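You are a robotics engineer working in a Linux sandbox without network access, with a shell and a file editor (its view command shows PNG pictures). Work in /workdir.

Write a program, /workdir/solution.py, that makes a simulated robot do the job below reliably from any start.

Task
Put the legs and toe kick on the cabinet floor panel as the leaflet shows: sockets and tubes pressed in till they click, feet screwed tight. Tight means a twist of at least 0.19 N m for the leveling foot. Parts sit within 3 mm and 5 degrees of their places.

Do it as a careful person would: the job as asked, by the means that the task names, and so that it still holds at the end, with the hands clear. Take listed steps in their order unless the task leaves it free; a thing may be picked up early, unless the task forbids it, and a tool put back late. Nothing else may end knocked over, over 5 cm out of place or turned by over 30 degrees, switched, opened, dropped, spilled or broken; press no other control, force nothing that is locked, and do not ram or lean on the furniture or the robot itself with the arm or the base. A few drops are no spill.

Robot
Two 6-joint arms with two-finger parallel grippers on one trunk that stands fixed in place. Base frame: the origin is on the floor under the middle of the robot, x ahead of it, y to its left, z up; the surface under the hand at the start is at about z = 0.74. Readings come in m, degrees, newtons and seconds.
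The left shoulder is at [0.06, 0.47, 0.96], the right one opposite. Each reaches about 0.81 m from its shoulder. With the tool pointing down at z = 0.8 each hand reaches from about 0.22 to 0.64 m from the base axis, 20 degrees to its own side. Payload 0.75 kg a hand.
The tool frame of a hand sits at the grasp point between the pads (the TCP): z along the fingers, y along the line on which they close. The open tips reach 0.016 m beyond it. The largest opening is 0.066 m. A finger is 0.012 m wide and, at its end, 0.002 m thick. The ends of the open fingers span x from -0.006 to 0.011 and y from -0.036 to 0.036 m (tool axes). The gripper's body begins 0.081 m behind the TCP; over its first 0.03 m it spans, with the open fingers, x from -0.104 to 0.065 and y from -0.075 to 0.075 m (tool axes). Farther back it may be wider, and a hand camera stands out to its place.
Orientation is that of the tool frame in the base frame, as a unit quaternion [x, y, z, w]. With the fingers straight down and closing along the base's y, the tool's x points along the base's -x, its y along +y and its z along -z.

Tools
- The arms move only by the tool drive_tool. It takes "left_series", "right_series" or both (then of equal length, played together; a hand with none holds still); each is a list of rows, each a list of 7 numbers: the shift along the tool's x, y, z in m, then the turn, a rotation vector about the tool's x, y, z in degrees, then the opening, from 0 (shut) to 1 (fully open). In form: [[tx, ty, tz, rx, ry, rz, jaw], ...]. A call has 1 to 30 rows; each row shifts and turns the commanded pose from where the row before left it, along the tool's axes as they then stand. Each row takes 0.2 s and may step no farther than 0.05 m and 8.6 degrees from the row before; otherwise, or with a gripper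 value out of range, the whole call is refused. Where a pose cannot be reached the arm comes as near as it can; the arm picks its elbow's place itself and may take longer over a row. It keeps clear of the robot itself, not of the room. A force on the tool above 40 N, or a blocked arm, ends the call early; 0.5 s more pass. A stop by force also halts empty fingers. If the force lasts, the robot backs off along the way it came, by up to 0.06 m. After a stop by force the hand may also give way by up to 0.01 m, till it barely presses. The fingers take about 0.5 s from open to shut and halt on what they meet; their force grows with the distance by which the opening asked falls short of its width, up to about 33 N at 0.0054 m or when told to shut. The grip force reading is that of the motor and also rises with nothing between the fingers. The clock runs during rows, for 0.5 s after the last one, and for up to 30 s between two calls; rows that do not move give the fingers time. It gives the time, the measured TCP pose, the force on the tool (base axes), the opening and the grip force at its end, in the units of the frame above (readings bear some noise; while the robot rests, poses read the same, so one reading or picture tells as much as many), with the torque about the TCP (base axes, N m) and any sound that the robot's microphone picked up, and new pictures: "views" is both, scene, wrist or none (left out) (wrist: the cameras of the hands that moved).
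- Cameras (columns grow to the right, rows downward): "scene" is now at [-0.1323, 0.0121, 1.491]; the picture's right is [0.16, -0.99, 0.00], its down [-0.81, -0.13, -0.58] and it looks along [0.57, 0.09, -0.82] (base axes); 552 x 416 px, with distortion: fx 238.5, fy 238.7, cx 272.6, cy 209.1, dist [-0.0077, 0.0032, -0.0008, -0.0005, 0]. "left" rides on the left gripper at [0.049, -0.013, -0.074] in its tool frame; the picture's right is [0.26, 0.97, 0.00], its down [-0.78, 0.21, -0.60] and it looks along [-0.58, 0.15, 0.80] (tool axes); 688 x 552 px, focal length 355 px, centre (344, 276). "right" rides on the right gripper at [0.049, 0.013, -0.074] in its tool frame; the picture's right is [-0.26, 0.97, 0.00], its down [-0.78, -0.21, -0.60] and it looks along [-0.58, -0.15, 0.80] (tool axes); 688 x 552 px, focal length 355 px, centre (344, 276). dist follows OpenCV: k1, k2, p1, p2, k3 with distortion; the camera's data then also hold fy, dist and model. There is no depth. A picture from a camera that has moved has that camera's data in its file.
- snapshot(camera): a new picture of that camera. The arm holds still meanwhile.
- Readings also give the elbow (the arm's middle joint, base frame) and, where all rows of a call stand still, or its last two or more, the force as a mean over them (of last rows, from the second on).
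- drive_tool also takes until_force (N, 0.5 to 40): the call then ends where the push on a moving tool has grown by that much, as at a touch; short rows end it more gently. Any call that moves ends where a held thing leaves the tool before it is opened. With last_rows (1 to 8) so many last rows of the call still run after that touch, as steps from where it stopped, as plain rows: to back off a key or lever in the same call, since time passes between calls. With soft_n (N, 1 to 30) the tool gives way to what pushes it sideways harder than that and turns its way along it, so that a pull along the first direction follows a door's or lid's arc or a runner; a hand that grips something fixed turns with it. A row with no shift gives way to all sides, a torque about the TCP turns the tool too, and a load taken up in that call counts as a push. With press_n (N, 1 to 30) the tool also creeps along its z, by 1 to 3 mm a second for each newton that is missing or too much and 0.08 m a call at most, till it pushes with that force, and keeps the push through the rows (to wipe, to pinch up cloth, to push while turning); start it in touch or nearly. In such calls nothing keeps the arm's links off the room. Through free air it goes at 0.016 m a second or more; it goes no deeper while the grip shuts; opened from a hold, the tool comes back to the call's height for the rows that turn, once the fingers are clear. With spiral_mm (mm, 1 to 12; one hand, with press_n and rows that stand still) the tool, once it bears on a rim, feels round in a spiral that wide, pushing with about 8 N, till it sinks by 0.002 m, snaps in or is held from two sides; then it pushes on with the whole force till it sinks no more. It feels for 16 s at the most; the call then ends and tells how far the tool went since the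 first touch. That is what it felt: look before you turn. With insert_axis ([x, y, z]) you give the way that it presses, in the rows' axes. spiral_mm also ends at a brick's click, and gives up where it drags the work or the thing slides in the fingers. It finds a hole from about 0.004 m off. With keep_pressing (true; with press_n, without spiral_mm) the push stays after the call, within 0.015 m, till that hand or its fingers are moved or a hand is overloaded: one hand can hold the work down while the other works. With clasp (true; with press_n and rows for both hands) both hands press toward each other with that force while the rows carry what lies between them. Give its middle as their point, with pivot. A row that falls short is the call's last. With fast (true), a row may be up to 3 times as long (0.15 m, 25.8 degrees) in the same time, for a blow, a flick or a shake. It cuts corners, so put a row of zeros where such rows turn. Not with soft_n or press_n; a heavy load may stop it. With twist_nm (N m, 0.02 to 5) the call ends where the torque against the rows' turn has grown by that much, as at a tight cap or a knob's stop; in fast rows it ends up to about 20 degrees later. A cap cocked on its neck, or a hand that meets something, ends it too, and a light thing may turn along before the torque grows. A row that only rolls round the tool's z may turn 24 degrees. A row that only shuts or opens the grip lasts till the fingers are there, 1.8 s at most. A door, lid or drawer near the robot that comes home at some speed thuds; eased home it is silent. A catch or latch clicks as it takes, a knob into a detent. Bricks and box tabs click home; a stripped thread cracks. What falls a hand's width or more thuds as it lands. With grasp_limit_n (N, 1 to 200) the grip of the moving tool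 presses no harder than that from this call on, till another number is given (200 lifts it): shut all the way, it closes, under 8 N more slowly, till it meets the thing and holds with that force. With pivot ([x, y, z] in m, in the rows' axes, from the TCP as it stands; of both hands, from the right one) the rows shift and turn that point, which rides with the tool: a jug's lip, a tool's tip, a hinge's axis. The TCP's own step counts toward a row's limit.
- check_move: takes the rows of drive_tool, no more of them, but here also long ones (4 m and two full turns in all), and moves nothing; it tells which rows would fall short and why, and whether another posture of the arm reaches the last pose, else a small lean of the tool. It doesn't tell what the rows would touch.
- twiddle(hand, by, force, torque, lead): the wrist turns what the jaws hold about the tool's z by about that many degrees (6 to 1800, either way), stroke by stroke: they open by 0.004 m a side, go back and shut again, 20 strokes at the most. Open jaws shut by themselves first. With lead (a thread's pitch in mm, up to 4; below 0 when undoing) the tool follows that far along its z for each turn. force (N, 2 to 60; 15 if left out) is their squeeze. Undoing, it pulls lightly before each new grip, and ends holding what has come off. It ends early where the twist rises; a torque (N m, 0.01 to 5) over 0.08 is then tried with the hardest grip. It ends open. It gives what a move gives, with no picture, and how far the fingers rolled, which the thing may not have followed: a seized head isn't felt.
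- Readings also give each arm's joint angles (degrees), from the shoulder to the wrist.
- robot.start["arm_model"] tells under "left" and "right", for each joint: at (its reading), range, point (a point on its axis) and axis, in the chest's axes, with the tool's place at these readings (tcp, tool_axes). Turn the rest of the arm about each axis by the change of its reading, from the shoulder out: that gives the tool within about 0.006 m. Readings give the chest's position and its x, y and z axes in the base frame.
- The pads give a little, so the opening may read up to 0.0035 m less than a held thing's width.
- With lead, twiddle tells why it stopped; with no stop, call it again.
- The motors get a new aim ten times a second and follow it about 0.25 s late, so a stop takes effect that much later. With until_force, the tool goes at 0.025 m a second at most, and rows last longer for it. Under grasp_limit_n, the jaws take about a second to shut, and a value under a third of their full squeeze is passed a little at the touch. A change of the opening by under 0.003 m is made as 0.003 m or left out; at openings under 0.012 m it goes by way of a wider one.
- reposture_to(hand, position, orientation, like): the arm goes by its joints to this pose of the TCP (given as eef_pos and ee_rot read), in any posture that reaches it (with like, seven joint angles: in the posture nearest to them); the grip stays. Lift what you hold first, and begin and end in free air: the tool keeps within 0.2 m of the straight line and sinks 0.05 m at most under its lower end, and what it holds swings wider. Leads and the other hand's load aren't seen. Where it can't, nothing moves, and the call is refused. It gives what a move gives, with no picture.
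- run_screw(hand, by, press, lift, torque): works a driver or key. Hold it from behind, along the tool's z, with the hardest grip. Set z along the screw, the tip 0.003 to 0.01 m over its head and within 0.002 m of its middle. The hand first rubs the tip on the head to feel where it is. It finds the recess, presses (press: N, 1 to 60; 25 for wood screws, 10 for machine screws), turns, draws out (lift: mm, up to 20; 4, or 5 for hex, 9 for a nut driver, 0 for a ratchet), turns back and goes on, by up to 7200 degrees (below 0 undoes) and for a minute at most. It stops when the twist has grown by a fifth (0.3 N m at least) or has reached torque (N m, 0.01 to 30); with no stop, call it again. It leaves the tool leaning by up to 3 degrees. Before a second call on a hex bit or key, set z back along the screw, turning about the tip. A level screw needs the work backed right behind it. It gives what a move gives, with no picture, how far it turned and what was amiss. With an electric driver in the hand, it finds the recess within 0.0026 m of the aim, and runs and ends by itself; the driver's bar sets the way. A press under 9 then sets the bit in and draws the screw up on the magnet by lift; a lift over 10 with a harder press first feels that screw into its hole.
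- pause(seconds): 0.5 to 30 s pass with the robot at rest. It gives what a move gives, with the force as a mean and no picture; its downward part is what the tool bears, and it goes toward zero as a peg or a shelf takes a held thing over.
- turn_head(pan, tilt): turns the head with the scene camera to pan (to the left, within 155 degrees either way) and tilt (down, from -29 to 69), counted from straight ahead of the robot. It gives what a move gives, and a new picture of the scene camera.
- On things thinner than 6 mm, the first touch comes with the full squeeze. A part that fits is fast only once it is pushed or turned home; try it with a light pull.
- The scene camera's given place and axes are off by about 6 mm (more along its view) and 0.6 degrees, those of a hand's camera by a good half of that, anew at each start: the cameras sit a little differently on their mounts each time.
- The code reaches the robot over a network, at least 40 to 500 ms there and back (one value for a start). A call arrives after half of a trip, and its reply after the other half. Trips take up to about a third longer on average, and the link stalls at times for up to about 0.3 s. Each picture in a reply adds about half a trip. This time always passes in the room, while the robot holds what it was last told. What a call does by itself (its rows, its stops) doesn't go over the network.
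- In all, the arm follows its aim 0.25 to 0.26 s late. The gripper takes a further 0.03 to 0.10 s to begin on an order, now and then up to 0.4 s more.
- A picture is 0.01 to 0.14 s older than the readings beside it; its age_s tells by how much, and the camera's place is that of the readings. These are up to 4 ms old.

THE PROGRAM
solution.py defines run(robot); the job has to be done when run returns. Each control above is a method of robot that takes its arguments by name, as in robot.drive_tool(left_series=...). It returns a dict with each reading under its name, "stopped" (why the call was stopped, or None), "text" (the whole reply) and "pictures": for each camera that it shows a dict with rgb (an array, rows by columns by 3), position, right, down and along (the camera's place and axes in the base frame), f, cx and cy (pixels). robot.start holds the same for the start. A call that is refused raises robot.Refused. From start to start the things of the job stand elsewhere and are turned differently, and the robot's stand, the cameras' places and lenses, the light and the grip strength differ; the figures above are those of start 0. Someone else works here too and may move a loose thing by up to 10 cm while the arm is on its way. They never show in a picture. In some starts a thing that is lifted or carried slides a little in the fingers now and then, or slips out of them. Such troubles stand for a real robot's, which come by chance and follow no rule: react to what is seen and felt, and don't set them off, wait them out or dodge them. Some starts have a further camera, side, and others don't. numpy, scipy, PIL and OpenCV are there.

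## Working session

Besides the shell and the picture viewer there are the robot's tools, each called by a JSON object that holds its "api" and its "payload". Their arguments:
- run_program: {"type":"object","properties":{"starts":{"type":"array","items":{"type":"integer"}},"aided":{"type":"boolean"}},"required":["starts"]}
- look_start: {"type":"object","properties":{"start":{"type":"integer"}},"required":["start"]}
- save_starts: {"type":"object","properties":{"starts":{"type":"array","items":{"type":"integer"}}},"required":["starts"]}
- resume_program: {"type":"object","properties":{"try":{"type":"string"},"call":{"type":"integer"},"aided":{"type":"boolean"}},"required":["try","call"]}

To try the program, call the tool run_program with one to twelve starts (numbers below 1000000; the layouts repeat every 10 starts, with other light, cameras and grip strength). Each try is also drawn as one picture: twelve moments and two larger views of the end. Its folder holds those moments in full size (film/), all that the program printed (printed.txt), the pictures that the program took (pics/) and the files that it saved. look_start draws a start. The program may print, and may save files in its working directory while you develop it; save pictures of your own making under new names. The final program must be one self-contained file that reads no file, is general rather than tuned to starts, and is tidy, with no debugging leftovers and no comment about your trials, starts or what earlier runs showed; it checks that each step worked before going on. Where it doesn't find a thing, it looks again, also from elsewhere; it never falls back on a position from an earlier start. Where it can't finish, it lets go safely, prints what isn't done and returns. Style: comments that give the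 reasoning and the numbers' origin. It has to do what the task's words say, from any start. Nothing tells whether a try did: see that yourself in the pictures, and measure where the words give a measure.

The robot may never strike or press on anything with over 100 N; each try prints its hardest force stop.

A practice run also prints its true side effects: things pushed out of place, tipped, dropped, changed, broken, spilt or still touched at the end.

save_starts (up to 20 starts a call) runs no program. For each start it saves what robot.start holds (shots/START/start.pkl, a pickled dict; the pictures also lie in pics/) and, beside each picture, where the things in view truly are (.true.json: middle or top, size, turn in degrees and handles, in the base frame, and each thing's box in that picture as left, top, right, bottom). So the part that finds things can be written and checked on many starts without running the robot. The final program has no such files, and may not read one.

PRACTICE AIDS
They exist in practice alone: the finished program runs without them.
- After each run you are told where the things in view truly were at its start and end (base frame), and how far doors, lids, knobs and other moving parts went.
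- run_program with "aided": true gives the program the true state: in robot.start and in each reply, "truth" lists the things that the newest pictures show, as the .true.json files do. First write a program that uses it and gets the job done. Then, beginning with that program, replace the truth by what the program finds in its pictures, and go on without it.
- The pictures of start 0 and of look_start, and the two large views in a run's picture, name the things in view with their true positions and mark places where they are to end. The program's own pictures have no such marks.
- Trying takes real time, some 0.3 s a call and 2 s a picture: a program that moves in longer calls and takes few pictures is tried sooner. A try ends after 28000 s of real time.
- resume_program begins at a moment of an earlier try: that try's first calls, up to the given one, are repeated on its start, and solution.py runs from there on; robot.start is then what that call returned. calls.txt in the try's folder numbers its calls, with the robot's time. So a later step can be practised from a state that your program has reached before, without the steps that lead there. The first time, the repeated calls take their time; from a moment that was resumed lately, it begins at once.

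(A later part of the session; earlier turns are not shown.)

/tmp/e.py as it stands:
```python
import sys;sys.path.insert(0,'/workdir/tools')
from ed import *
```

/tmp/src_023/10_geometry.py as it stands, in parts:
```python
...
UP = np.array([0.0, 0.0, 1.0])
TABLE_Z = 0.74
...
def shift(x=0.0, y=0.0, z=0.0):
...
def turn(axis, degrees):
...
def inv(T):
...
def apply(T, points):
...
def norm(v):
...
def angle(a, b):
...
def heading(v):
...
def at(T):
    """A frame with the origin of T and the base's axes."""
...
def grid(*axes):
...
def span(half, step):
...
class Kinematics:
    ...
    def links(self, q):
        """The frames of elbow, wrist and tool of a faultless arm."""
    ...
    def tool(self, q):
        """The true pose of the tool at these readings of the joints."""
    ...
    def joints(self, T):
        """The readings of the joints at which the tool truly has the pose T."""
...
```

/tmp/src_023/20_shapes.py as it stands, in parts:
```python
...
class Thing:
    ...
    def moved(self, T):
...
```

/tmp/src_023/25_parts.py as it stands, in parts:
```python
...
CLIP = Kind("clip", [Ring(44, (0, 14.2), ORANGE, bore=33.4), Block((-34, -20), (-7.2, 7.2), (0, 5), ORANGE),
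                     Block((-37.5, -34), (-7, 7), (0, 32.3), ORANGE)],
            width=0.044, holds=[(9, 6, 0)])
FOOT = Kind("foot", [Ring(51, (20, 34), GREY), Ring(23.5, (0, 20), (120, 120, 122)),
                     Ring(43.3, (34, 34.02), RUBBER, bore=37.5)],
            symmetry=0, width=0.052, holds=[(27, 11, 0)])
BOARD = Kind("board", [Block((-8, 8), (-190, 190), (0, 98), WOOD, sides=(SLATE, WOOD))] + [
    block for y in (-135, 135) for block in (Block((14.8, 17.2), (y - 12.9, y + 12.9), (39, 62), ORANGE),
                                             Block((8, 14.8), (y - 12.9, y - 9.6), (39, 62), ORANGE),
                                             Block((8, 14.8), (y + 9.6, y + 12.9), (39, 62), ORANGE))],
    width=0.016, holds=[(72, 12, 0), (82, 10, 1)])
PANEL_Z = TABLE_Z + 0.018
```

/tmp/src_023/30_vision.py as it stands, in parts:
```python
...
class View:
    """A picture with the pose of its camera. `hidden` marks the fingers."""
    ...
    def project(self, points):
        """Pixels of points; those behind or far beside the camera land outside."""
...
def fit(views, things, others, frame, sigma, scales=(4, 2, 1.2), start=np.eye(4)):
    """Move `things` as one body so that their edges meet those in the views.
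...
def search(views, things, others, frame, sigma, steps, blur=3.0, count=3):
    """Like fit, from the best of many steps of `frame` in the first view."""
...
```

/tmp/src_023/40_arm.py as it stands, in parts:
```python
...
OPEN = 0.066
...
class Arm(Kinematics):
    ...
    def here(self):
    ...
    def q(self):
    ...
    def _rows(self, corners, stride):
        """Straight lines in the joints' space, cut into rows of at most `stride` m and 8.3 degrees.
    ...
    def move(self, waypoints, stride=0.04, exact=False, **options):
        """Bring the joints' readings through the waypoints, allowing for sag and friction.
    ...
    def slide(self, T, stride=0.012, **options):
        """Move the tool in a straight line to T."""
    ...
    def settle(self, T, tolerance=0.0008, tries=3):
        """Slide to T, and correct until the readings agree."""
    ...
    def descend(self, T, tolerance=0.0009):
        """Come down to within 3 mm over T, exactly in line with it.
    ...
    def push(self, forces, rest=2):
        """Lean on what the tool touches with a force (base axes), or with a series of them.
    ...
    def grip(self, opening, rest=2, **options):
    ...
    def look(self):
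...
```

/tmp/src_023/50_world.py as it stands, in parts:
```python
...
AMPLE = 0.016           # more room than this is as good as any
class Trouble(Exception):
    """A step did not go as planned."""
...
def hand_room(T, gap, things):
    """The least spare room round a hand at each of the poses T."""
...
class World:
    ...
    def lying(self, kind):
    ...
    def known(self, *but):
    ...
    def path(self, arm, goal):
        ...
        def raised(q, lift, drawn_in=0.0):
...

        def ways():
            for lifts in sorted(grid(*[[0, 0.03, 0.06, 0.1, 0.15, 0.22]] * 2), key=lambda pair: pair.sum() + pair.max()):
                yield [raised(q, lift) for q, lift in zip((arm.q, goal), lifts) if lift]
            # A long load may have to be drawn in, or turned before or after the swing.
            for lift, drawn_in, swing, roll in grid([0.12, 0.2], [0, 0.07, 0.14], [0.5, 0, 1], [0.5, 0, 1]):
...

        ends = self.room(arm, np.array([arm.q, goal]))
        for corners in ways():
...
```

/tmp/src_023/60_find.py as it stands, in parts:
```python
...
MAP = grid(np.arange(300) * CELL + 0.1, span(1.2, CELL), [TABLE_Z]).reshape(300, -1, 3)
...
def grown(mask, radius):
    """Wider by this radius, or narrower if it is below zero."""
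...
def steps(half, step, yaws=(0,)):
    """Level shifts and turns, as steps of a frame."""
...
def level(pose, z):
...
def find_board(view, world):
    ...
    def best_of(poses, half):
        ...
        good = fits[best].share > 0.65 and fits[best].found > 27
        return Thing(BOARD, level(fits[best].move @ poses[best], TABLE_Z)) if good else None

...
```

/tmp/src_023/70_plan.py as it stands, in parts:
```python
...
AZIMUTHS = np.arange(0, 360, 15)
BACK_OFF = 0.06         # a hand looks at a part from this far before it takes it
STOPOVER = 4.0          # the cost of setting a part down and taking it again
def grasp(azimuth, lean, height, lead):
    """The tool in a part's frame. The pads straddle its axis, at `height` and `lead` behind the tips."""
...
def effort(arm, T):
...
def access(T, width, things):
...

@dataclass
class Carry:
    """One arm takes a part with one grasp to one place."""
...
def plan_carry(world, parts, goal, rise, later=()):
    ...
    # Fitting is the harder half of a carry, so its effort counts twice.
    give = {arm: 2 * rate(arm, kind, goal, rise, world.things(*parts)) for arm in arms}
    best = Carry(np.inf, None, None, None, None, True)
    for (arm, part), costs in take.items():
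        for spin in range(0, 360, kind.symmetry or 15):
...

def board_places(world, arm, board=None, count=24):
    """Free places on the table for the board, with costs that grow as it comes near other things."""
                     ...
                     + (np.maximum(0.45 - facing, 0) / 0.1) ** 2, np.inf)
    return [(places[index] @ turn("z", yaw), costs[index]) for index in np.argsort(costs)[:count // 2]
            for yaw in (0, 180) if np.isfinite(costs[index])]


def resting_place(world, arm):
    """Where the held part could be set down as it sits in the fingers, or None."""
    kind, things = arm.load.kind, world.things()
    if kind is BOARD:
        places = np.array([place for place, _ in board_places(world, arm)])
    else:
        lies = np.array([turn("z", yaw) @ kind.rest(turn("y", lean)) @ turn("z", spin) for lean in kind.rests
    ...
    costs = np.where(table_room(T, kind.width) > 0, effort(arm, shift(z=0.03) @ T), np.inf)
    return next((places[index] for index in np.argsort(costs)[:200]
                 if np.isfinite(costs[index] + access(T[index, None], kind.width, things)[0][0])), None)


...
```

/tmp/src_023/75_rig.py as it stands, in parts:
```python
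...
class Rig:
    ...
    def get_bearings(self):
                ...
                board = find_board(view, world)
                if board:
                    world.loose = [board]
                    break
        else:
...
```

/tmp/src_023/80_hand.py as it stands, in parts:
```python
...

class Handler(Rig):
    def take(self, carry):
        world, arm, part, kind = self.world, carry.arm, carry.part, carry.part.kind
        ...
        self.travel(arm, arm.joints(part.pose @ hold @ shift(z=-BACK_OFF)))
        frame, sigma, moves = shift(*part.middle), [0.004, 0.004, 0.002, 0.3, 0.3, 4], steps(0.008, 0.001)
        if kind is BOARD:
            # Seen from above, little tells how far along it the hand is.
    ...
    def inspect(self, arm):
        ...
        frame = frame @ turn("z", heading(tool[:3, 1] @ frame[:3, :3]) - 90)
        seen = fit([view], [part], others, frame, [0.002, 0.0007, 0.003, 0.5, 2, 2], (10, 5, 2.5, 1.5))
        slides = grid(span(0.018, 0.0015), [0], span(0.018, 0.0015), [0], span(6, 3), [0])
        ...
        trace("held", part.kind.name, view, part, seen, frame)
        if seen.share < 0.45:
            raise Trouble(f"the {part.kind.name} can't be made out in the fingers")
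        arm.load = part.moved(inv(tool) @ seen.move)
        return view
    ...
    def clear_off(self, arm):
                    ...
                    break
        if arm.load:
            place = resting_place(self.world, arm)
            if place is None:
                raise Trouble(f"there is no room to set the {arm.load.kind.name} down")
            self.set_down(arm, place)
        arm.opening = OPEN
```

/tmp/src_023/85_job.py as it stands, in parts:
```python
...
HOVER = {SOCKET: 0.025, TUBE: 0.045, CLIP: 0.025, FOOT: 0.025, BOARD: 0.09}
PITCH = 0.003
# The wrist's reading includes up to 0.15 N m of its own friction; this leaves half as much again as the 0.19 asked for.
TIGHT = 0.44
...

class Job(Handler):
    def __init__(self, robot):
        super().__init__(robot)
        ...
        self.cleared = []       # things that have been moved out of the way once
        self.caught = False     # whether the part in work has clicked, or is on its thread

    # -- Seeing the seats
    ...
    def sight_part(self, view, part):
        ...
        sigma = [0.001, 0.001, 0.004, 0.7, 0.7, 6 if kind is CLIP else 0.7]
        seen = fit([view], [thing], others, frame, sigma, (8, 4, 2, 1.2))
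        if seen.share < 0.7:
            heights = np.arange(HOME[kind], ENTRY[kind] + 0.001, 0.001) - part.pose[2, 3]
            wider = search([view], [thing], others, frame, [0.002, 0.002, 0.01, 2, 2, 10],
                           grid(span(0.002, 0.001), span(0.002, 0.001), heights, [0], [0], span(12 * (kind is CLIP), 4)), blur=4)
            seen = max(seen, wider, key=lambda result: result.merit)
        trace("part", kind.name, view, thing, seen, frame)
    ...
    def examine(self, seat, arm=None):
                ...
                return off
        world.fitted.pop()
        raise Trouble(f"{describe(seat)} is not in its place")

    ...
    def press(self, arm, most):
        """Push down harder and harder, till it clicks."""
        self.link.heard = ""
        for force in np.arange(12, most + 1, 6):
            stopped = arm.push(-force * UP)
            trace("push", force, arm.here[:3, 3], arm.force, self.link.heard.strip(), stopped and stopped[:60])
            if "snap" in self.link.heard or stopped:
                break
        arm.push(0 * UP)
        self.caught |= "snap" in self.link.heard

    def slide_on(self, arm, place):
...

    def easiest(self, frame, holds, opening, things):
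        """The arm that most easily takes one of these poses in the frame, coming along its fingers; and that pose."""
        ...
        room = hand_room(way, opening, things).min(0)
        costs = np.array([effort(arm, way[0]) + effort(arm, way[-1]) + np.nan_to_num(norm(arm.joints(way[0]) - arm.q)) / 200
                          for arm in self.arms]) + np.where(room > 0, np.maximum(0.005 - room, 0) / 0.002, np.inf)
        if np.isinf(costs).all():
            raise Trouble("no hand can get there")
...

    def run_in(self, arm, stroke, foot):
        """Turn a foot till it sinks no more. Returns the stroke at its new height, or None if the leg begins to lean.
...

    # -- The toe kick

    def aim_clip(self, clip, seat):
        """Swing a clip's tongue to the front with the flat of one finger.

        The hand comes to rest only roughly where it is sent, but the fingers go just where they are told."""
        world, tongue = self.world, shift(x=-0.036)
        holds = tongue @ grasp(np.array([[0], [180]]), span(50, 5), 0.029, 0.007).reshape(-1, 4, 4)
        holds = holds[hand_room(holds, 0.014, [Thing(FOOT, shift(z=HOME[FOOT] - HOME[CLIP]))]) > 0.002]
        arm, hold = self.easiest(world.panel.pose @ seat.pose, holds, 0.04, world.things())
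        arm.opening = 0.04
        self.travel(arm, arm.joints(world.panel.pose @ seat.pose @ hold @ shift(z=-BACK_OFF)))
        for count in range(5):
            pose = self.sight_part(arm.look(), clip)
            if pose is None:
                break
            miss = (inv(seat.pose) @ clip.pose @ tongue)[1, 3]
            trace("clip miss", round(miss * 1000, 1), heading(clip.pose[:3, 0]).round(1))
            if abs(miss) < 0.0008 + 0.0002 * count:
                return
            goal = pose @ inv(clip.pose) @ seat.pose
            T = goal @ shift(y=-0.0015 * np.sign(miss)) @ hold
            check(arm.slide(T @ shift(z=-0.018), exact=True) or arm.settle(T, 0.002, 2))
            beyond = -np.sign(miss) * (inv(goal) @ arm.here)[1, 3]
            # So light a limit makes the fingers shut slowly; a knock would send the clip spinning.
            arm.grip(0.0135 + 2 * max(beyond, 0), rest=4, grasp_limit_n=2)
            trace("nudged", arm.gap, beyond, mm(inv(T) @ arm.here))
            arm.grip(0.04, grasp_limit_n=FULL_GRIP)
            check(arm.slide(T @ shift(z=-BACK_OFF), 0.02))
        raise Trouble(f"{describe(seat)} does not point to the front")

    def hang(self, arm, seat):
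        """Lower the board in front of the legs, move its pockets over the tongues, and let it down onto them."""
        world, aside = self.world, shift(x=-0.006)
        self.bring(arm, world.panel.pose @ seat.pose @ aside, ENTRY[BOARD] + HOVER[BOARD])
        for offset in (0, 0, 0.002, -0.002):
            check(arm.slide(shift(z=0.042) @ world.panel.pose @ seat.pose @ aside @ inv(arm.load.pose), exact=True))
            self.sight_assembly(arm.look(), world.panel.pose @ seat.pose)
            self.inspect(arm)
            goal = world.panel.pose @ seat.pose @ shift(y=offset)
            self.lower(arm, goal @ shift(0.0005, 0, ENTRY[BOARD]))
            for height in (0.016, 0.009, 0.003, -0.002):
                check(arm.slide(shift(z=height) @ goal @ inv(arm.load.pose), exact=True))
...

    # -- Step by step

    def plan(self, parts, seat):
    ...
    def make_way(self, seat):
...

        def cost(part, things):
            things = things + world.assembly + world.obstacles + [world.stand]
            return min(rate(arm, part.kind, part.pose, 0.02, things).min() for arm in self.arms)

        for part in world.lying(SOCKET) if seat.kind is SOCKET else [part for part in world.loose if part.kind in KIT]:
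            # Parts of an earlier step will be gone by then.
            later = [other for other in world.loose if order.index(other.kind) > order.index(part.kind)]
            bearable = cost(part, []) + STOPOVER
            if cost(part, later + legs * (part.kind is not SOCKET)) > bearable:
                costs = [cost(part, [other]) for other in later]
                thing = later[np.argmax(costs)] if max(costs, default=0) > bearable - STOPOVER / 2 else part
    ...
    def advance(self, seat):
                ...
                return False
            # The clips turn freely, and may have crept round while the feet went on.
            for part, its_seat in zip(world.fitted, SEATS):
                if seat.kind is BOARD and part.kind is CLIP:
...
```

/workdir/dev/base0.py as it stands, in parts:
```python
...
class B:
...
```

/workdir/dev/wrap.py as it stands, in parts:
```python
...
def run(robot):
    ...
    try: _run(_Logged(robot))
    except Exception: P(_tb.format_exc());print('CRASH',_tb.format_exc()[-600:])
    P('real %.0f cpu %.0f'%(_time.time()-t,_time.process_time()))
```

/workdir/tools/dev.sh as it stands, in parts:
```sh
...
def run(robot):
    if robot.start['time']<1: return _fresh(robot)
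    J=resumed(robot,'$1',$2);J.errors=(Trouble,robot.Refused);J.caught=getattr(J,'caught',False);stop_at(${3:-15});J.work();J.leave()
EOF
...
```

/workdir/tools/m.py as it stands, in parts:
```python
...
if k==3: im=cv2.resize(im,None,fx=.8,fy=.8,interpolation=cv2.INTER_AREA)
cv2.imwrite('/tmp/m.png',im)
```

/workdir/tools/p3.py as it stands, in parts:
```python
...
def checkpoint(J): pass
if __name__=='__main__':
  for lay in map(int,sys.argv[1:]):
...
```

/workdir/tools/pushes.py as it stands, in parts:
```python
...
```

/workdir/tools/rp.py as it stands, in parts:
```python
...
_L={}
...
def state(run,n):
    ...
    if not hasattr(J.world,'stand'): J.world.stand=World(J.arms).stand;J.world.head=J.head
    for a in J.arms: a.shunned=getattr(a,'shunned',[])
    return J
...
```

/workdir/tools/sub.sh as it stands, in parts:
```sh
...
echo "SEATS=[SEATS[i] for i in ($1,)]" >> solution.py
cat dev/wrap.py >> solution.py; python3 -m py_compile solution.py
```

```bash
cd /workdir; cat >> /tmp/e.py <<'E'
edit('src/50_world.py',
("""            for lifts in sorted(grid(*[[0, 0.03, 0.06, 0.1, 0.15, 0.22]] * 2), key=lambda pair: pair.sum() + pair.max()):
                yield [raised(q, lift) for q, lift in zip((arm.q, goal), lifts) if lift]
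""","""            for drawn_in in (0, 0.04):
                for lifts in sorted(grid(*[[0, 0.03, 0.06, 0.1, 0.15, 0.22]] * 2), key=lambda pair: pair.sum() + pair.max()):
                    yield [raised(q, lift, drawn_in) for q, lift in zip((arm.q, goal), lifts) if lift]
"""))
between('src/50_world.py',"        ends = self.room(arm",None,'''        ends, widest, best = self.room(arm, np.array([arm.q, goal])), 0.002, None
        for corners in ways():
            path = arm._rows(np.array([arm.q, *corners, goal]), 0.012)
            way = np.cumsum(norm(np.diff(arm.links(np.array([arm.q, *path]))[2][:, :3, 3], axis=0)))
            room = self.room(arm, path)
            # Near its ends a way may be as tight as they are.
            margin = room[room < np.minimum(ends[0] + 0.15 * way, ends[1] + 0.15 * (way[-1] - way)) - 0.002].min(initial=AMPLE)
            # The arm cuts corners by about a centimetre, unless it halts at them.
            if margin > 0.015:
                return [*corners, goal]
            if margin > widest:
                widest, best = margin, [q for q in corners for _ in range(3)] + [goal]
        return best
''')
edit('src/70_plan.py',
('''@dataclass
class Carry:''','''def hardship(world, part, things):
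    """The cost of taking a loose part from among these things, the assembly and the room."""
    things = things + world.assembly + world.obstacles + [world.stand]
    return min(rate(arm, part.kind, part.pose, 0.02, things).min() for arm in world.arms)


def blindness(arm, T, point):
    """A cost for poses at which the hand's camera, which sees 38 degrees up and down, misses the point."""
    camera = T @ arm.camera()
    return np.interp(angle(point - camera[..., :3, 3], camera[..., :3, 2]), [36, 46], [0, 8])


@dataclass
class Carry:'''),
('''    give = {arm: 2 * rate(arm, kind, goal, rise, world.things(*parts)) for arm in arms}
''','''    give = {arm: 2 * rate(arm, kind, goal, rise, world.things(*parts))
            + blindness(arm, shift(z=rise) @ goal @ holds, goal[:3, 3]) for arm in arms}
'''),
('''    return [(places[index] @ turn("z", yaw), costs[index]) for index in np.argsort(costs)[:count // 2]
            for yaw in (0, 180) if np.isfinite(costs[index])]
''','''    best = np.argsort(costs)[:min(5 * count, np.isfinite(costs).sum())]
    # Nor should it bar the way to a part.
    for part in world.loose:
        near = best[norm(line[best] - part.middle).min(1) < 0.2]
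        if part is not board and len(near):
            free = hardship(world, part, [])
            costs[near] += [min(hardship(world, part, [Thing(BOARD, place)]), free + 10) - free for place in places[near]]
    return [(places[index] @ turn("z", yaw), costs[index]) for index in sorted(best, key=costs.item)[:count] for yaw in (0, 180)]
'''),
("def board_places(world, arm, board=None, count=24):","def board_places(world, arm, board=None, count=12):"))
edit('src/85_job.py',
('''        def cost(part, things):
            things = things + world.assembly + world.obstacles + [world.stand]
            return min(rate(arm, part.kind, part.pose, 0.02, things).min() for arm in self.arms)

''',''),
("bearable = cost(part, []) + STOPOVER","bearable = hardship(world, part, []) + STOPOVER"),
("if cost(part, later + legs","if hardship(world, part, later + legs"),
("costs = [cost(part, [other]) for other in later]","costs = [hardship(world, part, [other]) for other in later]"))
edit('src/75_rig.py',
('''        if board:
            world.loose = [thing for thing in world.loose if thing.kind is not BOARD] + [board]
''','''        for known in world.lying(BOARD) if board else []:
            known.pose = board.pose
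'''))
edit('src/60_find.py',
("Thing(BOARD, level(fits[best].move @ poses[best], TABLE_Z))","Thing(BOARD, level(fits[best].move @ poses[best], poses[best][2, 3]))"))
E
python3 /tmp/e.py
cat > /tmp/a.py <<'E'
exec(open('/workdir/tools/rp.py').read())
import re
# angle of the seat from the camera's axis against edges found
for s in (20,21,22,24,25,26,29):
    run=f'023_start{s}';out=[];lines=open(f'runs/{run}/out.txt').read().split('\n');L=log(run);want=False
    for l in lines:
        if '== the' in l and ' True ' in l and 'board' not in l: want=True;kind=l.split('== the ')[1][:2]
        m=re.search(r'\[(\d+) .*\] seat  share (\S+) n (\d+)',l)
        if m and want:
            want=False;n=int(m[1]);J=state(run,n);c=L[n][1]['camera'];a=J.arms[c=='right'];cam=a.here@a.camera();g=(J.world.panel.pose@SEATS[J.done].pose)[:3,3]
            A=angle(g-cam[:3,3],cam[:3,2])
            if A>28 or int(m[3])<90: out.append(f'{kind}{A:.0f}:{m[3]}')
    print(s,*out);_L.clear()
E
python3 /tmp/a.py
```

```text
20 so17:87 so18:61 so19:67 tu55:183 tu14:76 tu13:61
21 so20:57 so20:65 tu51:127 tu12:69 fo36:251 fo30:636
22 so32:108 so20:51 so20:57 tu55:152 fo29:203
24 so15:55 tu52:234 tu51:225 tu14:57 fo29:454
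25 so30:131 so19:68 so23:70 tu52:248 tu55:303 cl29:232 cl42:171 fo28:144
26 so30:144 so19:58 tu64:0 tu63:152 tu14:75 tu30:396 tu13:74 fo34:197 fo32:240
29 so18:67 so18:74
```

```bash
cd /workdir; cat > /tmp/e.py <<'E'
import sys;sys.path.insert(0,'/workdir/tools')
from ed import *
edit('src/70_plan.py',
('''    """A cost for poses at which the hand's camera, which sees 38 degrees up and down, misses the point."""''',
 '''    """A cost for poses at which the hand's camera (38 degrees up and down) misses a seat, or even what is round it."""'''),
("[36, 46], [0, 8]","[36, 55, 62], [0, 1.5, 8]"))

# clip yaw from several starts
edit('src/80_hand.py',
('''class Handler(Rig):
''','''def fit_part(view, part, others, frame, sigma, scales):
    """Like fit. A clip is tried at several turns, since its ring would fit at any."""
    spins = span(24, 8) if part.kind is CLIP else np.zeros(1)
    fits = []
    for spin in part.pose @ turn("z", spins) @ inv(part.pose):
        seen = fit([view], [part.moved(spin)], others, frame, sigma, scales)
        fits.append(replace(seen, move=seen.move @ spin))
    return max(fits, key=lambda result: result.merit)


class Handler(Rig):
'''),
("seen = fit([view], [part], others, frame, [0.002, 0.0007, 0.003, 0.5, 2, 2], (10, 5, 2.5, 1.5))",
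 "seen = fit_part(view, part, others, frame, [0.002, 0.0007, 0.003, 0.5, 2, 2], (10, 5, 2.5, 1.5))"))
edit('src/85_job.py',
("seen = fit([view], [thing], others, frame, sigma, (8, 4, 2, 1.2))","seen = fit_part(view, thing, others, frame, sigma, (8, 4, 2, 1.2))"))
E
python3 /tmp/e.py
cat > /tmp/a.py <<'E'
exec(open('/workdir/tools/rp.py').read())
def trace(*w):
    if len(w)>4 and isinstance(w[2],View):
        th=w[3][0] if isinstance(w[3],list) else w[3];f=w[4];print(w[0],w[1],'%.2f %d'%(f.share,f.found),'yaw %.1f'%heading((f.move@th.pose)[:3,0]),[t['yaw']+90 for t in truths(RUN,JJ[0].link.robot.n) if 'clip' in t['name']])
        if th.kind is CLIP: IM.append(cv2.resize(draw(w[2],[th.moved(f.move)],zoom=400,box='auto'),(400,400)))
JJ=[];IM=[];RUN='023_start20'
replay(RUN,395,414,JJ.append)
cv2.imwrite('/tmp/m.png',np.hstack(IM))
E
python3 /tmp/a.py; python3 tools/p3.py 0 6 2>&1 | cut -c1-110 | grep -E "tube|way|carries|LAY|FAIL|clip"
```

```text
ended at 396 Stop('diverged at 397: snapshot snapshot') ['advance', 'make_way', 'take', 'sight_board', 'head_view', 'call', 'f']
LAYOUT 0
    == make way board left 5.9 0 [388. 784. 740.   0.   0. 120.]
    == the tube at the rear right left 8.6 True 0.0 tilts 30.0 60.0
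    == the tube at the rear left right 8.7 False 0.0 tilts 40.0 50.0
    == the tube at the rear left left 0.2 True 0.0 tilts 10.0 10.0
    == the tube at the front right left 10.0 True 0.0 tilts 30.0 60.0
    == the tube at the front left right 21.5 False 0.0 tilts 36.0 20.0
    == the tube at the front left left 6.9 True 0.0 tilts 30.0 60.0
    == the clip at the front right left 0.6 True 0.0 tilts 0.0 0.0
    == the clip at the front left left 2.2 True 0.0 tilts 20.0 20.0
carries 18 9s
LAYOUT 6
    == the tube at the rear right right 11.6 False 0.0 tilts 30.0 60.0
    == the tube at the rear right left 1.2 True 0.0 tilts 20.0 20.0
    == the tube at the rear left right 12.6 False 0.0 tilts 0.0 0.0
    == the tube at the rear left left 8.3 True 0.0 tilts 30.0 60.0
    == the tube at the front right right 11.6 False 0.0 tilts 30.0 60.0
    == the tube at the front right right 0.2 True 0.0 tilts 10.0 10.0
    == the tube at the front left right 11.8 False 0.0 tilts 0.0 0.0
    == the tube at the front left left 7.6 True 0.0 tilts 30.0 60.0
    == the clip at the front right left 0.5 True 0.0 tilts 0.0 0.0
    == the clip at the front left left 2.4 True 0.0 tilts 20.0 20.0
carries 20 8sTraceback (most recent call last):
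  File "/tmp/a.py", line 8, in <module>
    cv2.imwrite('/tmp/m.png',np.hstack(IM))
                             ~~~~~~~~~^^^^
    return _nx.concatenate(arrs, 1, dtype=dtype, casting=casting)
           ~~~~~~~~~~~~~~~^^^^^^^^^^^^^^^^^^^^^^^^^^^^^^^^^^^^^^^
ValueError: need at least one array to concatenate
```

View /tmp/m.png

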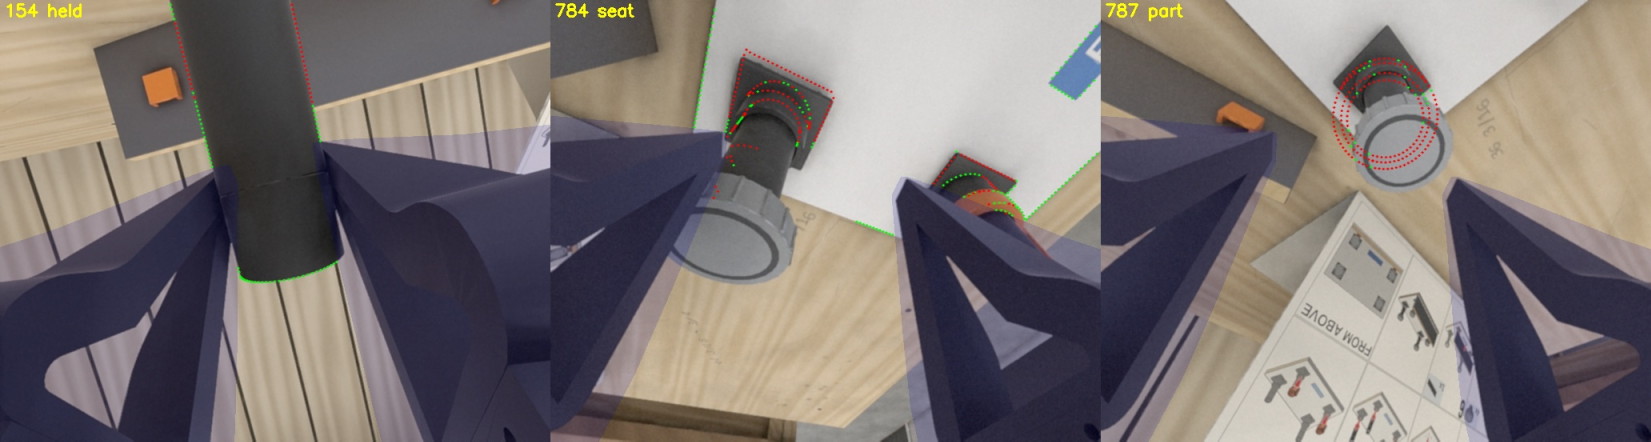

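```bash
cd /workdir; sed -i 's/^replay(RUN,395,414,JJ.append)/Job.make_way=lambda *a:False\nreplay(RUN,395,414,JJ.append)/; s/^cv2.imwrite.*//' /tmp/a.py; cat >> /tmp/a.py <<'E'
J=state(RUN,163);n=35;r=log(RUN)[n][2];v=View(pic(r,'scene'),J.world.head);W=J.world
c=plan_board(W,W.lying(BOARD)[0]);print(mm(c.place),c.cost)
im=draw(v,[Thing(BOARD,c.place)]);e=W.top&~grown(W.top,-.004)
for u in v.project(MAP[e]): cv2.circle(im,tuple(u.astype(int)),0,(255,0,0))
IM.append(cv2.resize(im,(531,400)))
cv2.imwrite('/tmp/m.png',np.hstack(IM[:2]+IM[-2:]))
E
python3 /tmp/a.py
```

```text
take clip 0.52 167 yaw 117.4 [97.0, 135.0]
held clip 0.83 311 yaw 134.4 [97.0, 136.0]
held clip 0.77 258 yaw 17.2 [97.0, 19.0]
seat  0.90 271 yaw 2.0 [97.0, 19.0]
held clip 0.79 127 yaw 18.6 [97.0, 19.0]
seat  0.77 246 yaw 2.1 [97.0, 19.0]
ended at 414 Stop('end') ['advance', 'install', 'slide_on', 'push', 'command', 'call', 'f']
[ 356.  688.  740.   -0.   -0. -165.] 8.130357087815375
```

View /tmp/m.png

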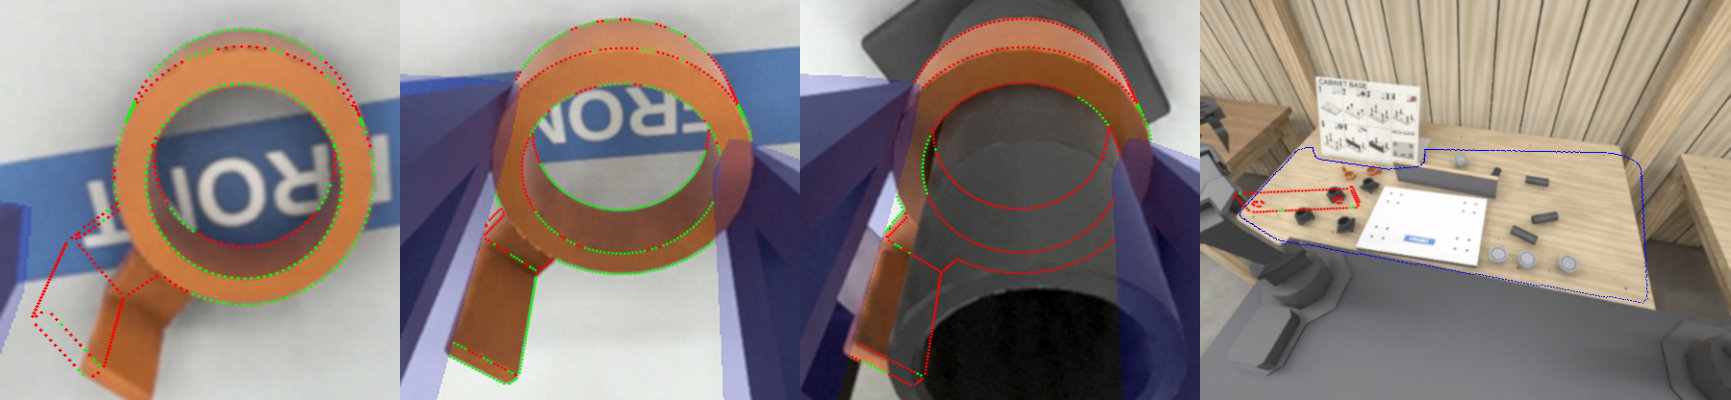

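```bash
cd /workdir; cat > /tmp/e.py <<'E'
import sys;sys.path.insert(0,'/workdir/tools')
from ed import *
J='src/85_job.py'
edit('src/80_hand.py',
("[0.004, 0.004, 0.002, 0.3, 0.3, 4], steps(0.008, 0.001)\n","[0.004, 0.004, 0.002, 0.3, 0.3, 4], steps(0.008, 0.001, span(24 * (kind is CLIP), 4))\n"))
edit(J,
('''        self.caught = False     # whether the part in work has clicked, or is on its thread
''','''        self.threaded = False   # whether the foot in work is on its thread

    @property
    def caught(self):
        """Whether the part in work is on its thread, or has clicked and not popped out since."""
        return self.threaded or self.link.heard.rfind("snap") > self.link.heard.rfind("pop")
'''),
('''        self.link.heard = ""
        for force''','''        clicks = self.link.heard.count("snap")
        for force'''),
('''self.link.heard.strip(), stopped and stopped[:60])
            if "snap" in self.link.heard or stopped:''','''"snap" * (self.link.heard.count("snap") - clicks), stopped and stopped[:60])
            if self.link.heard.count("snap") > clicks or stopped:'''),
('''        self.caught |= "snap" in self.link.heard
''',''),
("            self.caught = False\n",'            self.threaded, self.link.heard = False, ""\n'),
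('''        if seen.share < 0.45:
            raise Trouble("the panel is not where it was")
''','''        if seen.sought < 25:
            return world.panel.pose     # the view shows next to nothing of it
        if seen.share < 0.45:
            raise Trouble("the panel is not where it was")
'''),
('''            wider = search([view], [thing], others, frame, [0.002, 0.002, 0.01, 2, 2, 10],
                           grid(span(0.002, 0.001), span(0.002, 0.001), heights, [0], [0], span(12 * (kind is CLIP), 4)), blur=4)
''','''            moves = grid(span(0.002, 0.001), span(0.002, 0.001), heights, [0], [0], [0])
            if kind is FOOT:
                moves = np.vstack([moves, leanings(grid(span(0.033, 0.0015), span(0.033, 0.0015)))])
            wider = search([view], [thing], others, frame, [0.003, 0.003, 0.01, 2, 2, 10], moves, blur=4)
'''),
('''        world.fitted.pop()
        raise Trouble(f"{describe(seat)} is not in its place")''','''        if not self.caught:
            world.fitted.pop()
        raise Trouble(f"{describe(seat)} is not in its place")'''),
('''class Job(Handler):
''','''def leanings(shifts):
    """The steps of a foot whose leg tips over its socket's edge, so that the foot moves aside by these shifts.

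    The foot's middle is 88 mm over the panel, and the edge 28 mm from the axis."""
    tips = np.degrees(shifts[..., ::-1] * [-1, 1] / 0.088)
    return np.concatenate([shifts, 0.22 * norm(shifts)[..., None], tips, 0 * tips[..., :1]], -1)


class Job(Handler):
'''),
('''            # The clips turn freely, and may have crept round while the feet went on.
''','''            # The clips turn freely, and may have crept round while the feet went on.
'''))
between(J,"    def run_in(self","    # -- The toe kick",'''    def run_in(self, arm, poses):
        """One quick stroke. Sockets are only a push fit, and a few newtons sideways
        on the foot rock them loose; so the squeeze is light."""
        arm.grip(0, rest=1, grasp_limit_n=5)
        stopped = arm.push(-3 * UP, rest=0) or self.twist(arm, poses)
        # So light a hold may count as lost; that only ends the stroke.
        check(stopped and "left the tool" not in stopped and stopped)

    def tighten(self, arm, poses):
        """One stroke in small steps, till the wrist feels enough twist. Tells whether it did."""
        # The pads slip at about 0.034 N m for each newton of squeeze, which caps the twist at 0.6 N m.
        arm.grip(0, rest=1, grasp_limit_n=18)
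        check(arm.push(-6 * UP, rest=0))
        for step in zip(poses[:-1], poses[1:]):
            check(self.twist(arm, np.array(step)))
            torque = self.link.readings[arm.side + "_wrist_torque"] @ -arm.here[:3, 2]
            trace("tighten", round(torque, 2), self.link.readings[arm.side + "_grasp_force"], arm.force, arm.q[5].round(1))
            if torque > TIGHT:
                return True
        return False

    def screw(self, foot, seat):
        """Turn a foot till it is tight, or till its leg begins to lean. Tells whether it is tight.

        Pads that slip on round a stuck foot roll off it sideways and lever the leg out. So quick strokes
        end 1 mm short of home, by the pictures and by the turns counted, or as soon as the two disagree."""
        arm, stroke = self.straddle(foot)
        self.threaded, tight = True, False
        seen = counted = foot.pose[2, 3] - HOME[FOOT]
        for _ in range(40):
            count = int((counted - 0.001) / STEP_LEAD)
            quick = count > 5 and seen < counted + 0.0015
            poses = stroke[:count + 1 if quick else 9]
            if quick:
                self.run_in(arm, poses)
            else:
                tight = self.tighten(arm, poses)
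            reached = max(np.abs(arm.joints(poses) - arm.q).sum(1).argmin(), 1)
            trace("stroke", round(seen * 1000, 1), 5 if quick else 18, reached, len(poses), self.link.readings[arm.side + "_wrist_torque"][2], arm.force, mm(inv(at(poses[reached])) @ at(arm.here))[:3], round(counted * 1000, 1))
            arm.push(0 * UP, rest=0)
            arm.grip(OPEN, rest=1, grasp_limit_n=FULL_GRIP)
            check(self.twist(arm, poses[reached::-1]))
            if self.sight_part(arm.look(), foot) is None:
                raise Trouble("the foot can't be made out")
            if tight or norm((foot.pose - seat.pose)[:2, 3]) > 0.003:
                break
            before, seen = seen, foot.pose[2, 3] - HOME[FOOT]
            counted = min(counted - reached * STEP_LEAD, seen)
            stroke = shift(z=seen - before) @ stroke
            miss = (arm.here - stroke[0])[:3, 3]
            if norm(miss[:2]) > 0.002 or abs(miss[2]) > 0.005:
                check(arm.descend(stroke[0]))
        check(arm.slide(arm.here @ shift(z=-0.045), 0.02))
        return tight

    def stand_up(self, foot, seat):
        """Take a leg that has been levered half out of its holes by the foot, and tip it back."""
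        world = self.world
        holds = grasp(AZIMUTHS[:, None], span(30, 10), 0.027, 0.012).reshape(-1, 4, 4)
        arm, hold = self.easiest(world.panel.pose @ foot.pose, holds, OPEN, world.things())
        arm.opening = OPEN
        self.travel(arm, arm.joints(world.panel.pose @ foot.pose @ hold @ shift(z=-BACK_OFF)))
        pose = self.sight_part(arm.look(), foot)
        if pose is None:
            raise Trouble("the foot can't be made out")
        check(arm.slide(pose @ hold @ shift(z=-0.012), exact=True) or arm.settle(pose @ hold, 0.0015, 2))
        arm.grip(0, grasp_limit_n=12)
        rise = leanings((foot.pose @ shift(*FOOT.middle) - seat.pose)[:2, 3])[2]
        upright = shift(*seat.pose[:2, 3], foot.pose[2, 3] - rise)
        check(arm.slide(pose @ inv(foot.pose) @ upright @ hold, 0.004, exact=True) or arm.push(-10 * UP))
        foot.pose = upright
        arm.push(0 * UP, rest=0)
        arm.grip(OPEN, grasp_limit_n=FULL_GRIP)
        check(arm.slide(arm.here @ shift(z=-BACK_OFF), 0.02))

    def take_back(self):
        """Count the part in work as loose again, to be taken out and fitted anew."""
        self.world.loose.append(self.world.fitted.pop().moved(self.world.panel.pose))

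    def finish(self, seat, arm):
        """Drive the part in work home, and see that it is. Tells whether it is done."""
        kind, part = seat.kind, self.world.fitted[-1]
        if kind is BOARD:
            return self.check_board(seat)
        off = self.examine(seat, arm)
        astray = norm(off[:2]) > 0.004 or off[3] > 6
        if not self.caught and (astray or (kind is CLIP and (abs(off[5]) > 4 or off[2] > 0.003))):
            self.take_back()
            return False
        if kind is FOOT:
            tight = not astray and self.screw(part, seat)
            if norm((part.pose - seat.pose)[:2, 3]) > 0.004:
                self.stand_up(part, seat)
            # The turning may have worked the leg up a little.
            return norm(self.examine(seat, self.poke(part))[:3]) < 0.003 and tight
        # A part that is right down after three of the hardest pushes has clicked unheard.
        for _ in range(3 if kind is not CLIP else 0):
            if self.caught and off[2] < 0.003:
                break
            off = self.examine(seat, self.poke(part))
        return norm(off[:2]) < 0.003 and off[2] < 0.003

''')
between(J,"    def aim_clip(self","    def hang(self",'''    def aim_clip(self, clip, seat):
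        """Swing a clip's tongue to the front with one fingertip, as far as a hand can get at it.

        The hand comes to rest only roughly where it is sent, but the fingers go just where they are told."""
        world, tongue, gap, opening = self.world, shift(x=-0.036), 0.03, 0.056
        yaw, roll, flip, lean = grid(span(30, 15), [0, 12, 24, 36], [0, 180], span(50, 10)).T
        ways = turn("z", yaw) @ turn("x", -roll) @ shift(y=-gap / 2) @ grasp(flip, lean, 0, 0)
        side = 1
        for count in range(7):
            # The fingertip is to end at the tongue's edge, 8 mm under its top.
            mirror, edge = np.diag([1, side, 1, 1]), seat.pose @ tongue @ shift(y=side * 0.0074, z=0.024)
            holds = mirror @ ways @ mirror
            legs = [part for part in world.fitted if part is not clip]
            costs = np.where(hand_room(edge @ holds, gap, legs) > 0.003, (yaw / 20) ** 2 + (roll / 40) ** 2, np.inf)
            try:
                arm, hold = self.easiest(world.panel.pose @ edge, holds, opening, world.things(), costs)
            except Trouble:
                return
            arm.opening = opening
            self.travel(arm, arm.joints(world.panel.pose @ edge @ hold @ shift(z=-BACK_OFF)))
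            pose = self.sight_part(arm.look(), clip)
            if pose is None:
                raise Trouble(f"{describe(seat)} can't be made out")
            miss = (inv(seat.pose) @ clip.pose @ tongue)[1, 3]
            trace("clip miss", round(miss * 1000, 1), heading(clip.pose[:3, 0]).round(1), side, arm.side, mm(hold))
            if abs(miss) < 0.0009 + 0.0002 * count:
                return
            if miss * side < 0:
                side = -side
                continue
            edge = pose @ inv(clip.pose) @ edge
            check(arm.slide(edge @ hold @ shift(z=-0.018), exact=True) or arm.settle(edge @ hold, 0.002, 2))
            short = side * (inv(edge) @ arm.here @ inv(hold))[1, 3] / abs(hold[1, 1])
            # So light a limit makes the fingers shut slowly; a knock would send the clip spinning.
            arm.grip(gap - 2 * short, rest=4, grasp_limit_n=2)
            trace("nudged", arm.gap, round(gap - 2 * short, 4), mm(inv(edge @ hold) @ arm.here))
            arm.grip(opening, grasp_limit_n=FULL_GRIP)
            check(arm.slide(edge @ hold @ shift(z=-BACK_OFF), 0.02))

''')
edit(J,
('''    def easiest(self, frame, holds, opening, things):''','''    def easiest(self, frame, holds, opening, things, costs=0):'''),
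('''        costs = np.array([effort(arm, way[0]) + effort(arm, way[-1]) + np.nan_to_num(norm(arm.joints(way[0]) - arm.q)) / 200
                          for arm in self.arms]) + np.where(room > 0, np.maximum(0.005 - room, 0) / 0.002, np.inf)
''','''        costs = costs + np.where(room > 0, np.maximum(0.005 - room, 0) / 0.002, np.inf)
        costs = costs + [effort(arm, way[0]) + effort(arm, way[-1]) + np.nan_to_num(norm(arm.joints(way[0]) - arm.q)) / 200
                         for arm in self.arms]
'''),
("PITCH = 0.003\n","STEP_LEAD = 0.003 * 7.5 / 360      # the thread's pitch is 3 mm, and a stroke's poses are 7.5 degrees apart\n"),
('''    # -- Step by step
''','''    def check_board(self, seat):
        """Tells whether the board hangs. Beside a tongue instead of on it, a pocket would hold it 8 mm off."""
        world = self.world
        for arm in self.arms:
            self.park(arm)
        self.take_back()
        board = world.loose[-1]
        pose = self.sight_board(board, board.pose, [0.005, 0.005, 0.001, 0.3, 0.3, 1], steps(0.012, 0.002, span(2, 1)))
        board.pose = level(pose, PANEL_Z)
        pockets = np.array([[0, -0.135, 0], [0, 0.135, 0]])
        misses = apply(inv(world.panel.pose @ seat.pose) @ board.pose, pockets) - pockets
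        trace("board misses", (misses * 1000).round(1).ravel())
        if np.abs(misses).max() > 0.0035:
            return False
        world.fitted.append(world.loose.pop().moved(inv(world.panel.pose)))
        return True

    # -- Step by step
'''))
edit('tools/rp.py',("    for a in J.arms: a.shunned","    J.__dict__.setdefault('threaded',False)\n    for a in J.arms: a.shunned"))
edit('tools/dev.sh',("J.caught=getattr(J,'caught',False);",""))
E
python3 /tmp/e.py; cat > /tmp/a.py <<'E'
exec(open('/workdir/tools/rp.py').read())
IM=[]
def trace(*w):
    if len(w)>4 and isinstance(w[2],View) and w[0]=='part':
        th=w[3];f=w[4];print('  %.2f %d'%(f.share,f.found),end=' ');IM.append(cv2.resize(draw(w[2],[th.moved(f.move)],zoom=300,box='auto'),(300,300)))
for run,ns in (('023_start23',(437,440,446)),('023_start24',(762,765,771)),('023_start26',(784,787))):
    J=state(run,ns[0]);J.world.fitted[-1].pose=SEATS[J.done].pose@shift(z=.001)
    for n in ns:
        J.sight_part(view(J,n),J.world.fitted[-1]);T={t['name']:t for t in truths(run,n)};p=J.world.fitted[-1]
        print(run,n,mm(inv(SEATS[J.done].pose)@p.pose@shift(z=.017))) 
cv2.imwrite('/tmp/m.png',np.vstack([np.hstack(IM[:4]),np.hstack(IM[4:])]))
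# nudges: is there a hold for each clip and side in every layout?
exec(open('/workdir/tools/p3.py').read().split("if __name__")[0])
class Got(Exception): pass
for lay in range(10):
    J=job(lay);J.world.fitted=[replace(s) for s in SEATS[:14]];J.world.loose=J.world.lying(BOARD);out=[]
    def tr(arm,q,alone=True): J.arm=arm;J.q=q
    J.travel=tr
    for k in (8,9):
        log_=[]
        def sp(v,c): 
            log_.append(J.arm.side[0]+str(angle(J.arm.tool(J.q)[:3,2],-UP).round()))
            if len(log_)==2: raise Got
            c.pose=SEATS[k].pose@turn('z',8);return J.world.panel.pose@c.pose
        J.sight_part=sp
        for a in J.arms: a.look=lambda:0
        trace=lambda *w:0
        try: Job.aim_clip(J,J.world.fitted[k],SEATS[k])
        except Got: pass
        out.append(log_)
    print(lay,out)
E
python3 /tmp/a.py
```

```text
  0.65 96 023_start23 437 [20.4  3.1 28.5 -6.   9.9  0.9]
  0.88 261 023_start23 440 [15.9 14.4 23.7 -8.7  9.8  1.1]
  0.87 229 023_start23 446 [16.  15.2 24.2 -8.7  9.8  1.1]
  0.54 89 023_start24 762 [21.5  0.5 31.  -6.7  8.6  0.7]
  0.84 245 023_start24 765 [16.3 10.1 24.2 -6.8  9.9  0.6]
  0.83 201 023_start24 771 [16.  11.6 23.8 -6.8  9.8  0.6]
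  0.84 200 023_start26 784 [  0.2  16.8  19.8 -10.2   0.1   0. ]
  0.86 225 023_start26 787 [ 0.  13.9 22.2 -9.9  0.1  0. ]
    panel [(253, 1.0), (27, 0.47)]
0 [['l20.0', 'l20.0'], ['l20.0', 'l23.0']]
1 [['l20.0', 'l20.0'], ['l20.0', 'l23.0']]
2 [['l20.0', 'l20.0'], ['l20.0', 'l20.0']]
3 [['l20.0', 'l20.0'], ['l20.0', 'l23.0']]
4 [['l20.0', 'l20.0'], ['l20.0', 'l23.0']]
5 [['r20.0', 'r20.0'], ['l20.0', 'l20.0']]
6 [['l20.0', 'l20.0'], ['l20.0', 'l23.0']]
7 [['l20.0', 'l20.0'], ['l20.0', 'l23.0']]
8 [['l20.0', 'l20.0'], ['l20.0', 'l23.0']]
9 [['l20.0', 'l20.0'], ['l31.0', 'l31.0']]
```

View /tmp/m.png

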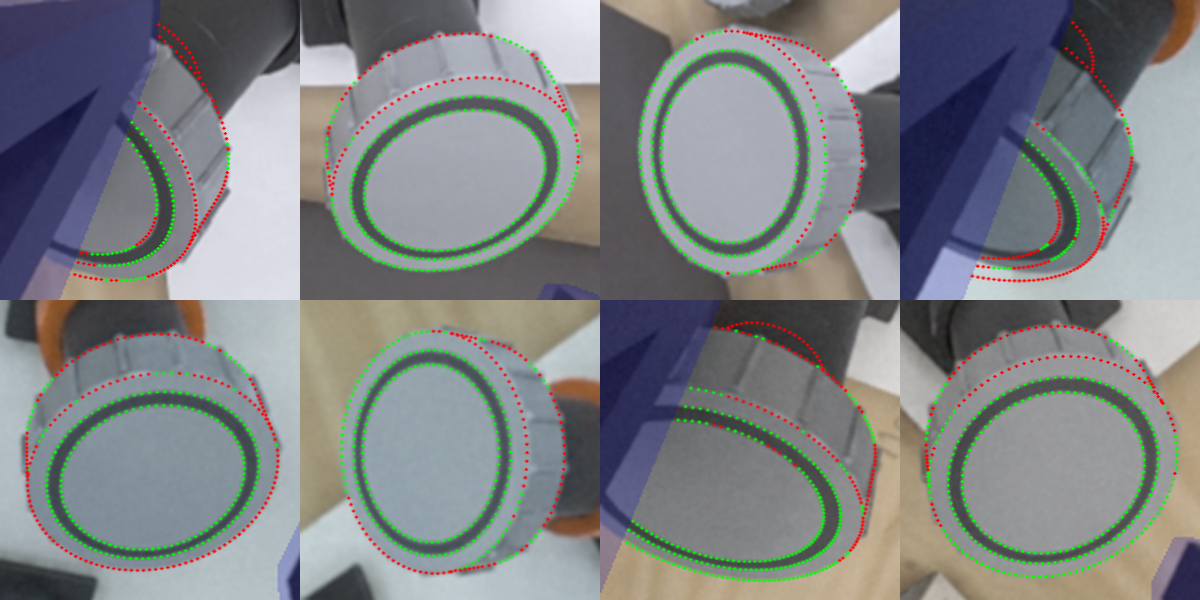

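```bash
cd /workdir; cat > /tmp/e.py <<'E'
import sys;sys.path.insert(0,'/workdir/tools')
from ed import *
between('src/80_hand.py','''        if arm.load:
            place = resting_place''',None,'''        try:
            if arm.load:
                self.set_down(arm, resting_place(self.world, arm))
        except Trouble:
            if arm.holds:
                self.abandon(arm)
            raise
        arm.opening = OPEN

    def abandon(self, arm):
        """Let a load that can't be stood up properly down on the nearest free place, or else on what is under it."""
        world, middle = self.world, arm.held.middle
        for spot in sorted(free_spots(world, world.things()), key=lambda spot: norm(spot - middle)):
            q = arm.joints(shift(*(spot - middle)[:2]) @ arm.here)
            if arm.slack(q) > 0 and world.path(arm, q):
                self.travel(arm, q)
                break
        T = arm.here
        while arm.slack(arm.joints(T)) > -3 and world.room(arm, arm.joints(T[None]))[0] > 0.001:
            T = shift(z=-0.002) @ T
        arm.slide(T)
        self.let_go(arm, arm.load.kind.width)
''')
edit('src/70_plan.py',
('''as it sits in the fingers, or None."""''','''as it sits in the fingers."""'''),
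('''        places = np.array([place for place, _ in board_places(world, arm)])
''','''        places = np.reshape([place for place, _ in board_places(world, arm)], (-1, 4, 4))
'''),
('''    return next((places[index] for index in np.argsort(costs)[:200]
                 if np.isfinite(costs[index] + access(T[index, None], kind.width, things)[0][0])), None)
''','''    for index in np.argsort(costs)[:200]:
        if np.isfinite(costs[index] + access(T[index, None], kind.width, things)[0][0]):
            return places[index]
    raise Trouble(f"there is no room to set the {kind.name} down")
'''))
E
python3 /tmp/e.py
cat > dev/faults.py <<'E'
# ---- dev fault injection, by start number ----
import os as _os
_START=int(_os.getcwd().split('start')[-1]) if 'start' in _os.getcwd() else -1
PRY={33:11,34:12}
_ri=Job.run_in;_cnt=[0]
def _run_in(s,arm,poses):
    _ri(s,arm,poses)
    if PRY.get(_START)==s.done:
        _cnt[0]+=1
        if _cnt[0]==2:
            arm.grip(0,grasp_limit_n=30);T=arm.here;c=(s.world.panel.pose@SEATS[s.done].pose)[:3,3];d=unit(T[:3,1]*[1,1,0]);piv=shift(*(c[:2]+.028*d[:2]),PANEL_Z)
            P('INJECT pry',arm.follow(piv@from_step(np.outer(np.linspace(0,13,5),[0,0,0,*np.cross(UP,d)]))@inv(piv)@T,.005))
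Job.run_in=_run_in
E
sed -i 's#cat dev/wrap.py >> solution.py#cat dev/wrap.py dev/faults.py >> solution.py#' tools/dev.sh tools/sub.sh
sed -i "s/print('CRASH',_tb.format_exc()\[-600:\])/print('CRASH',_tb.format_exc()[-90:])/" dev/wrap.py
tools/dev.sh; python3 -m pyflakes solution.py 2>&1 | head; python3 tools/p3.py 1 2 3 4 5 7 8 9 2>&1 | grep -E "carries|FAIL|Error" | tr '\n' ' '
```

```text
python3.13: No module named pyflakes
carries 19 6s carries 21 8s carries 20 11s carries 20 6s carries 20 7s carries 21 7s carries 20 9s carries 21 11s 
```

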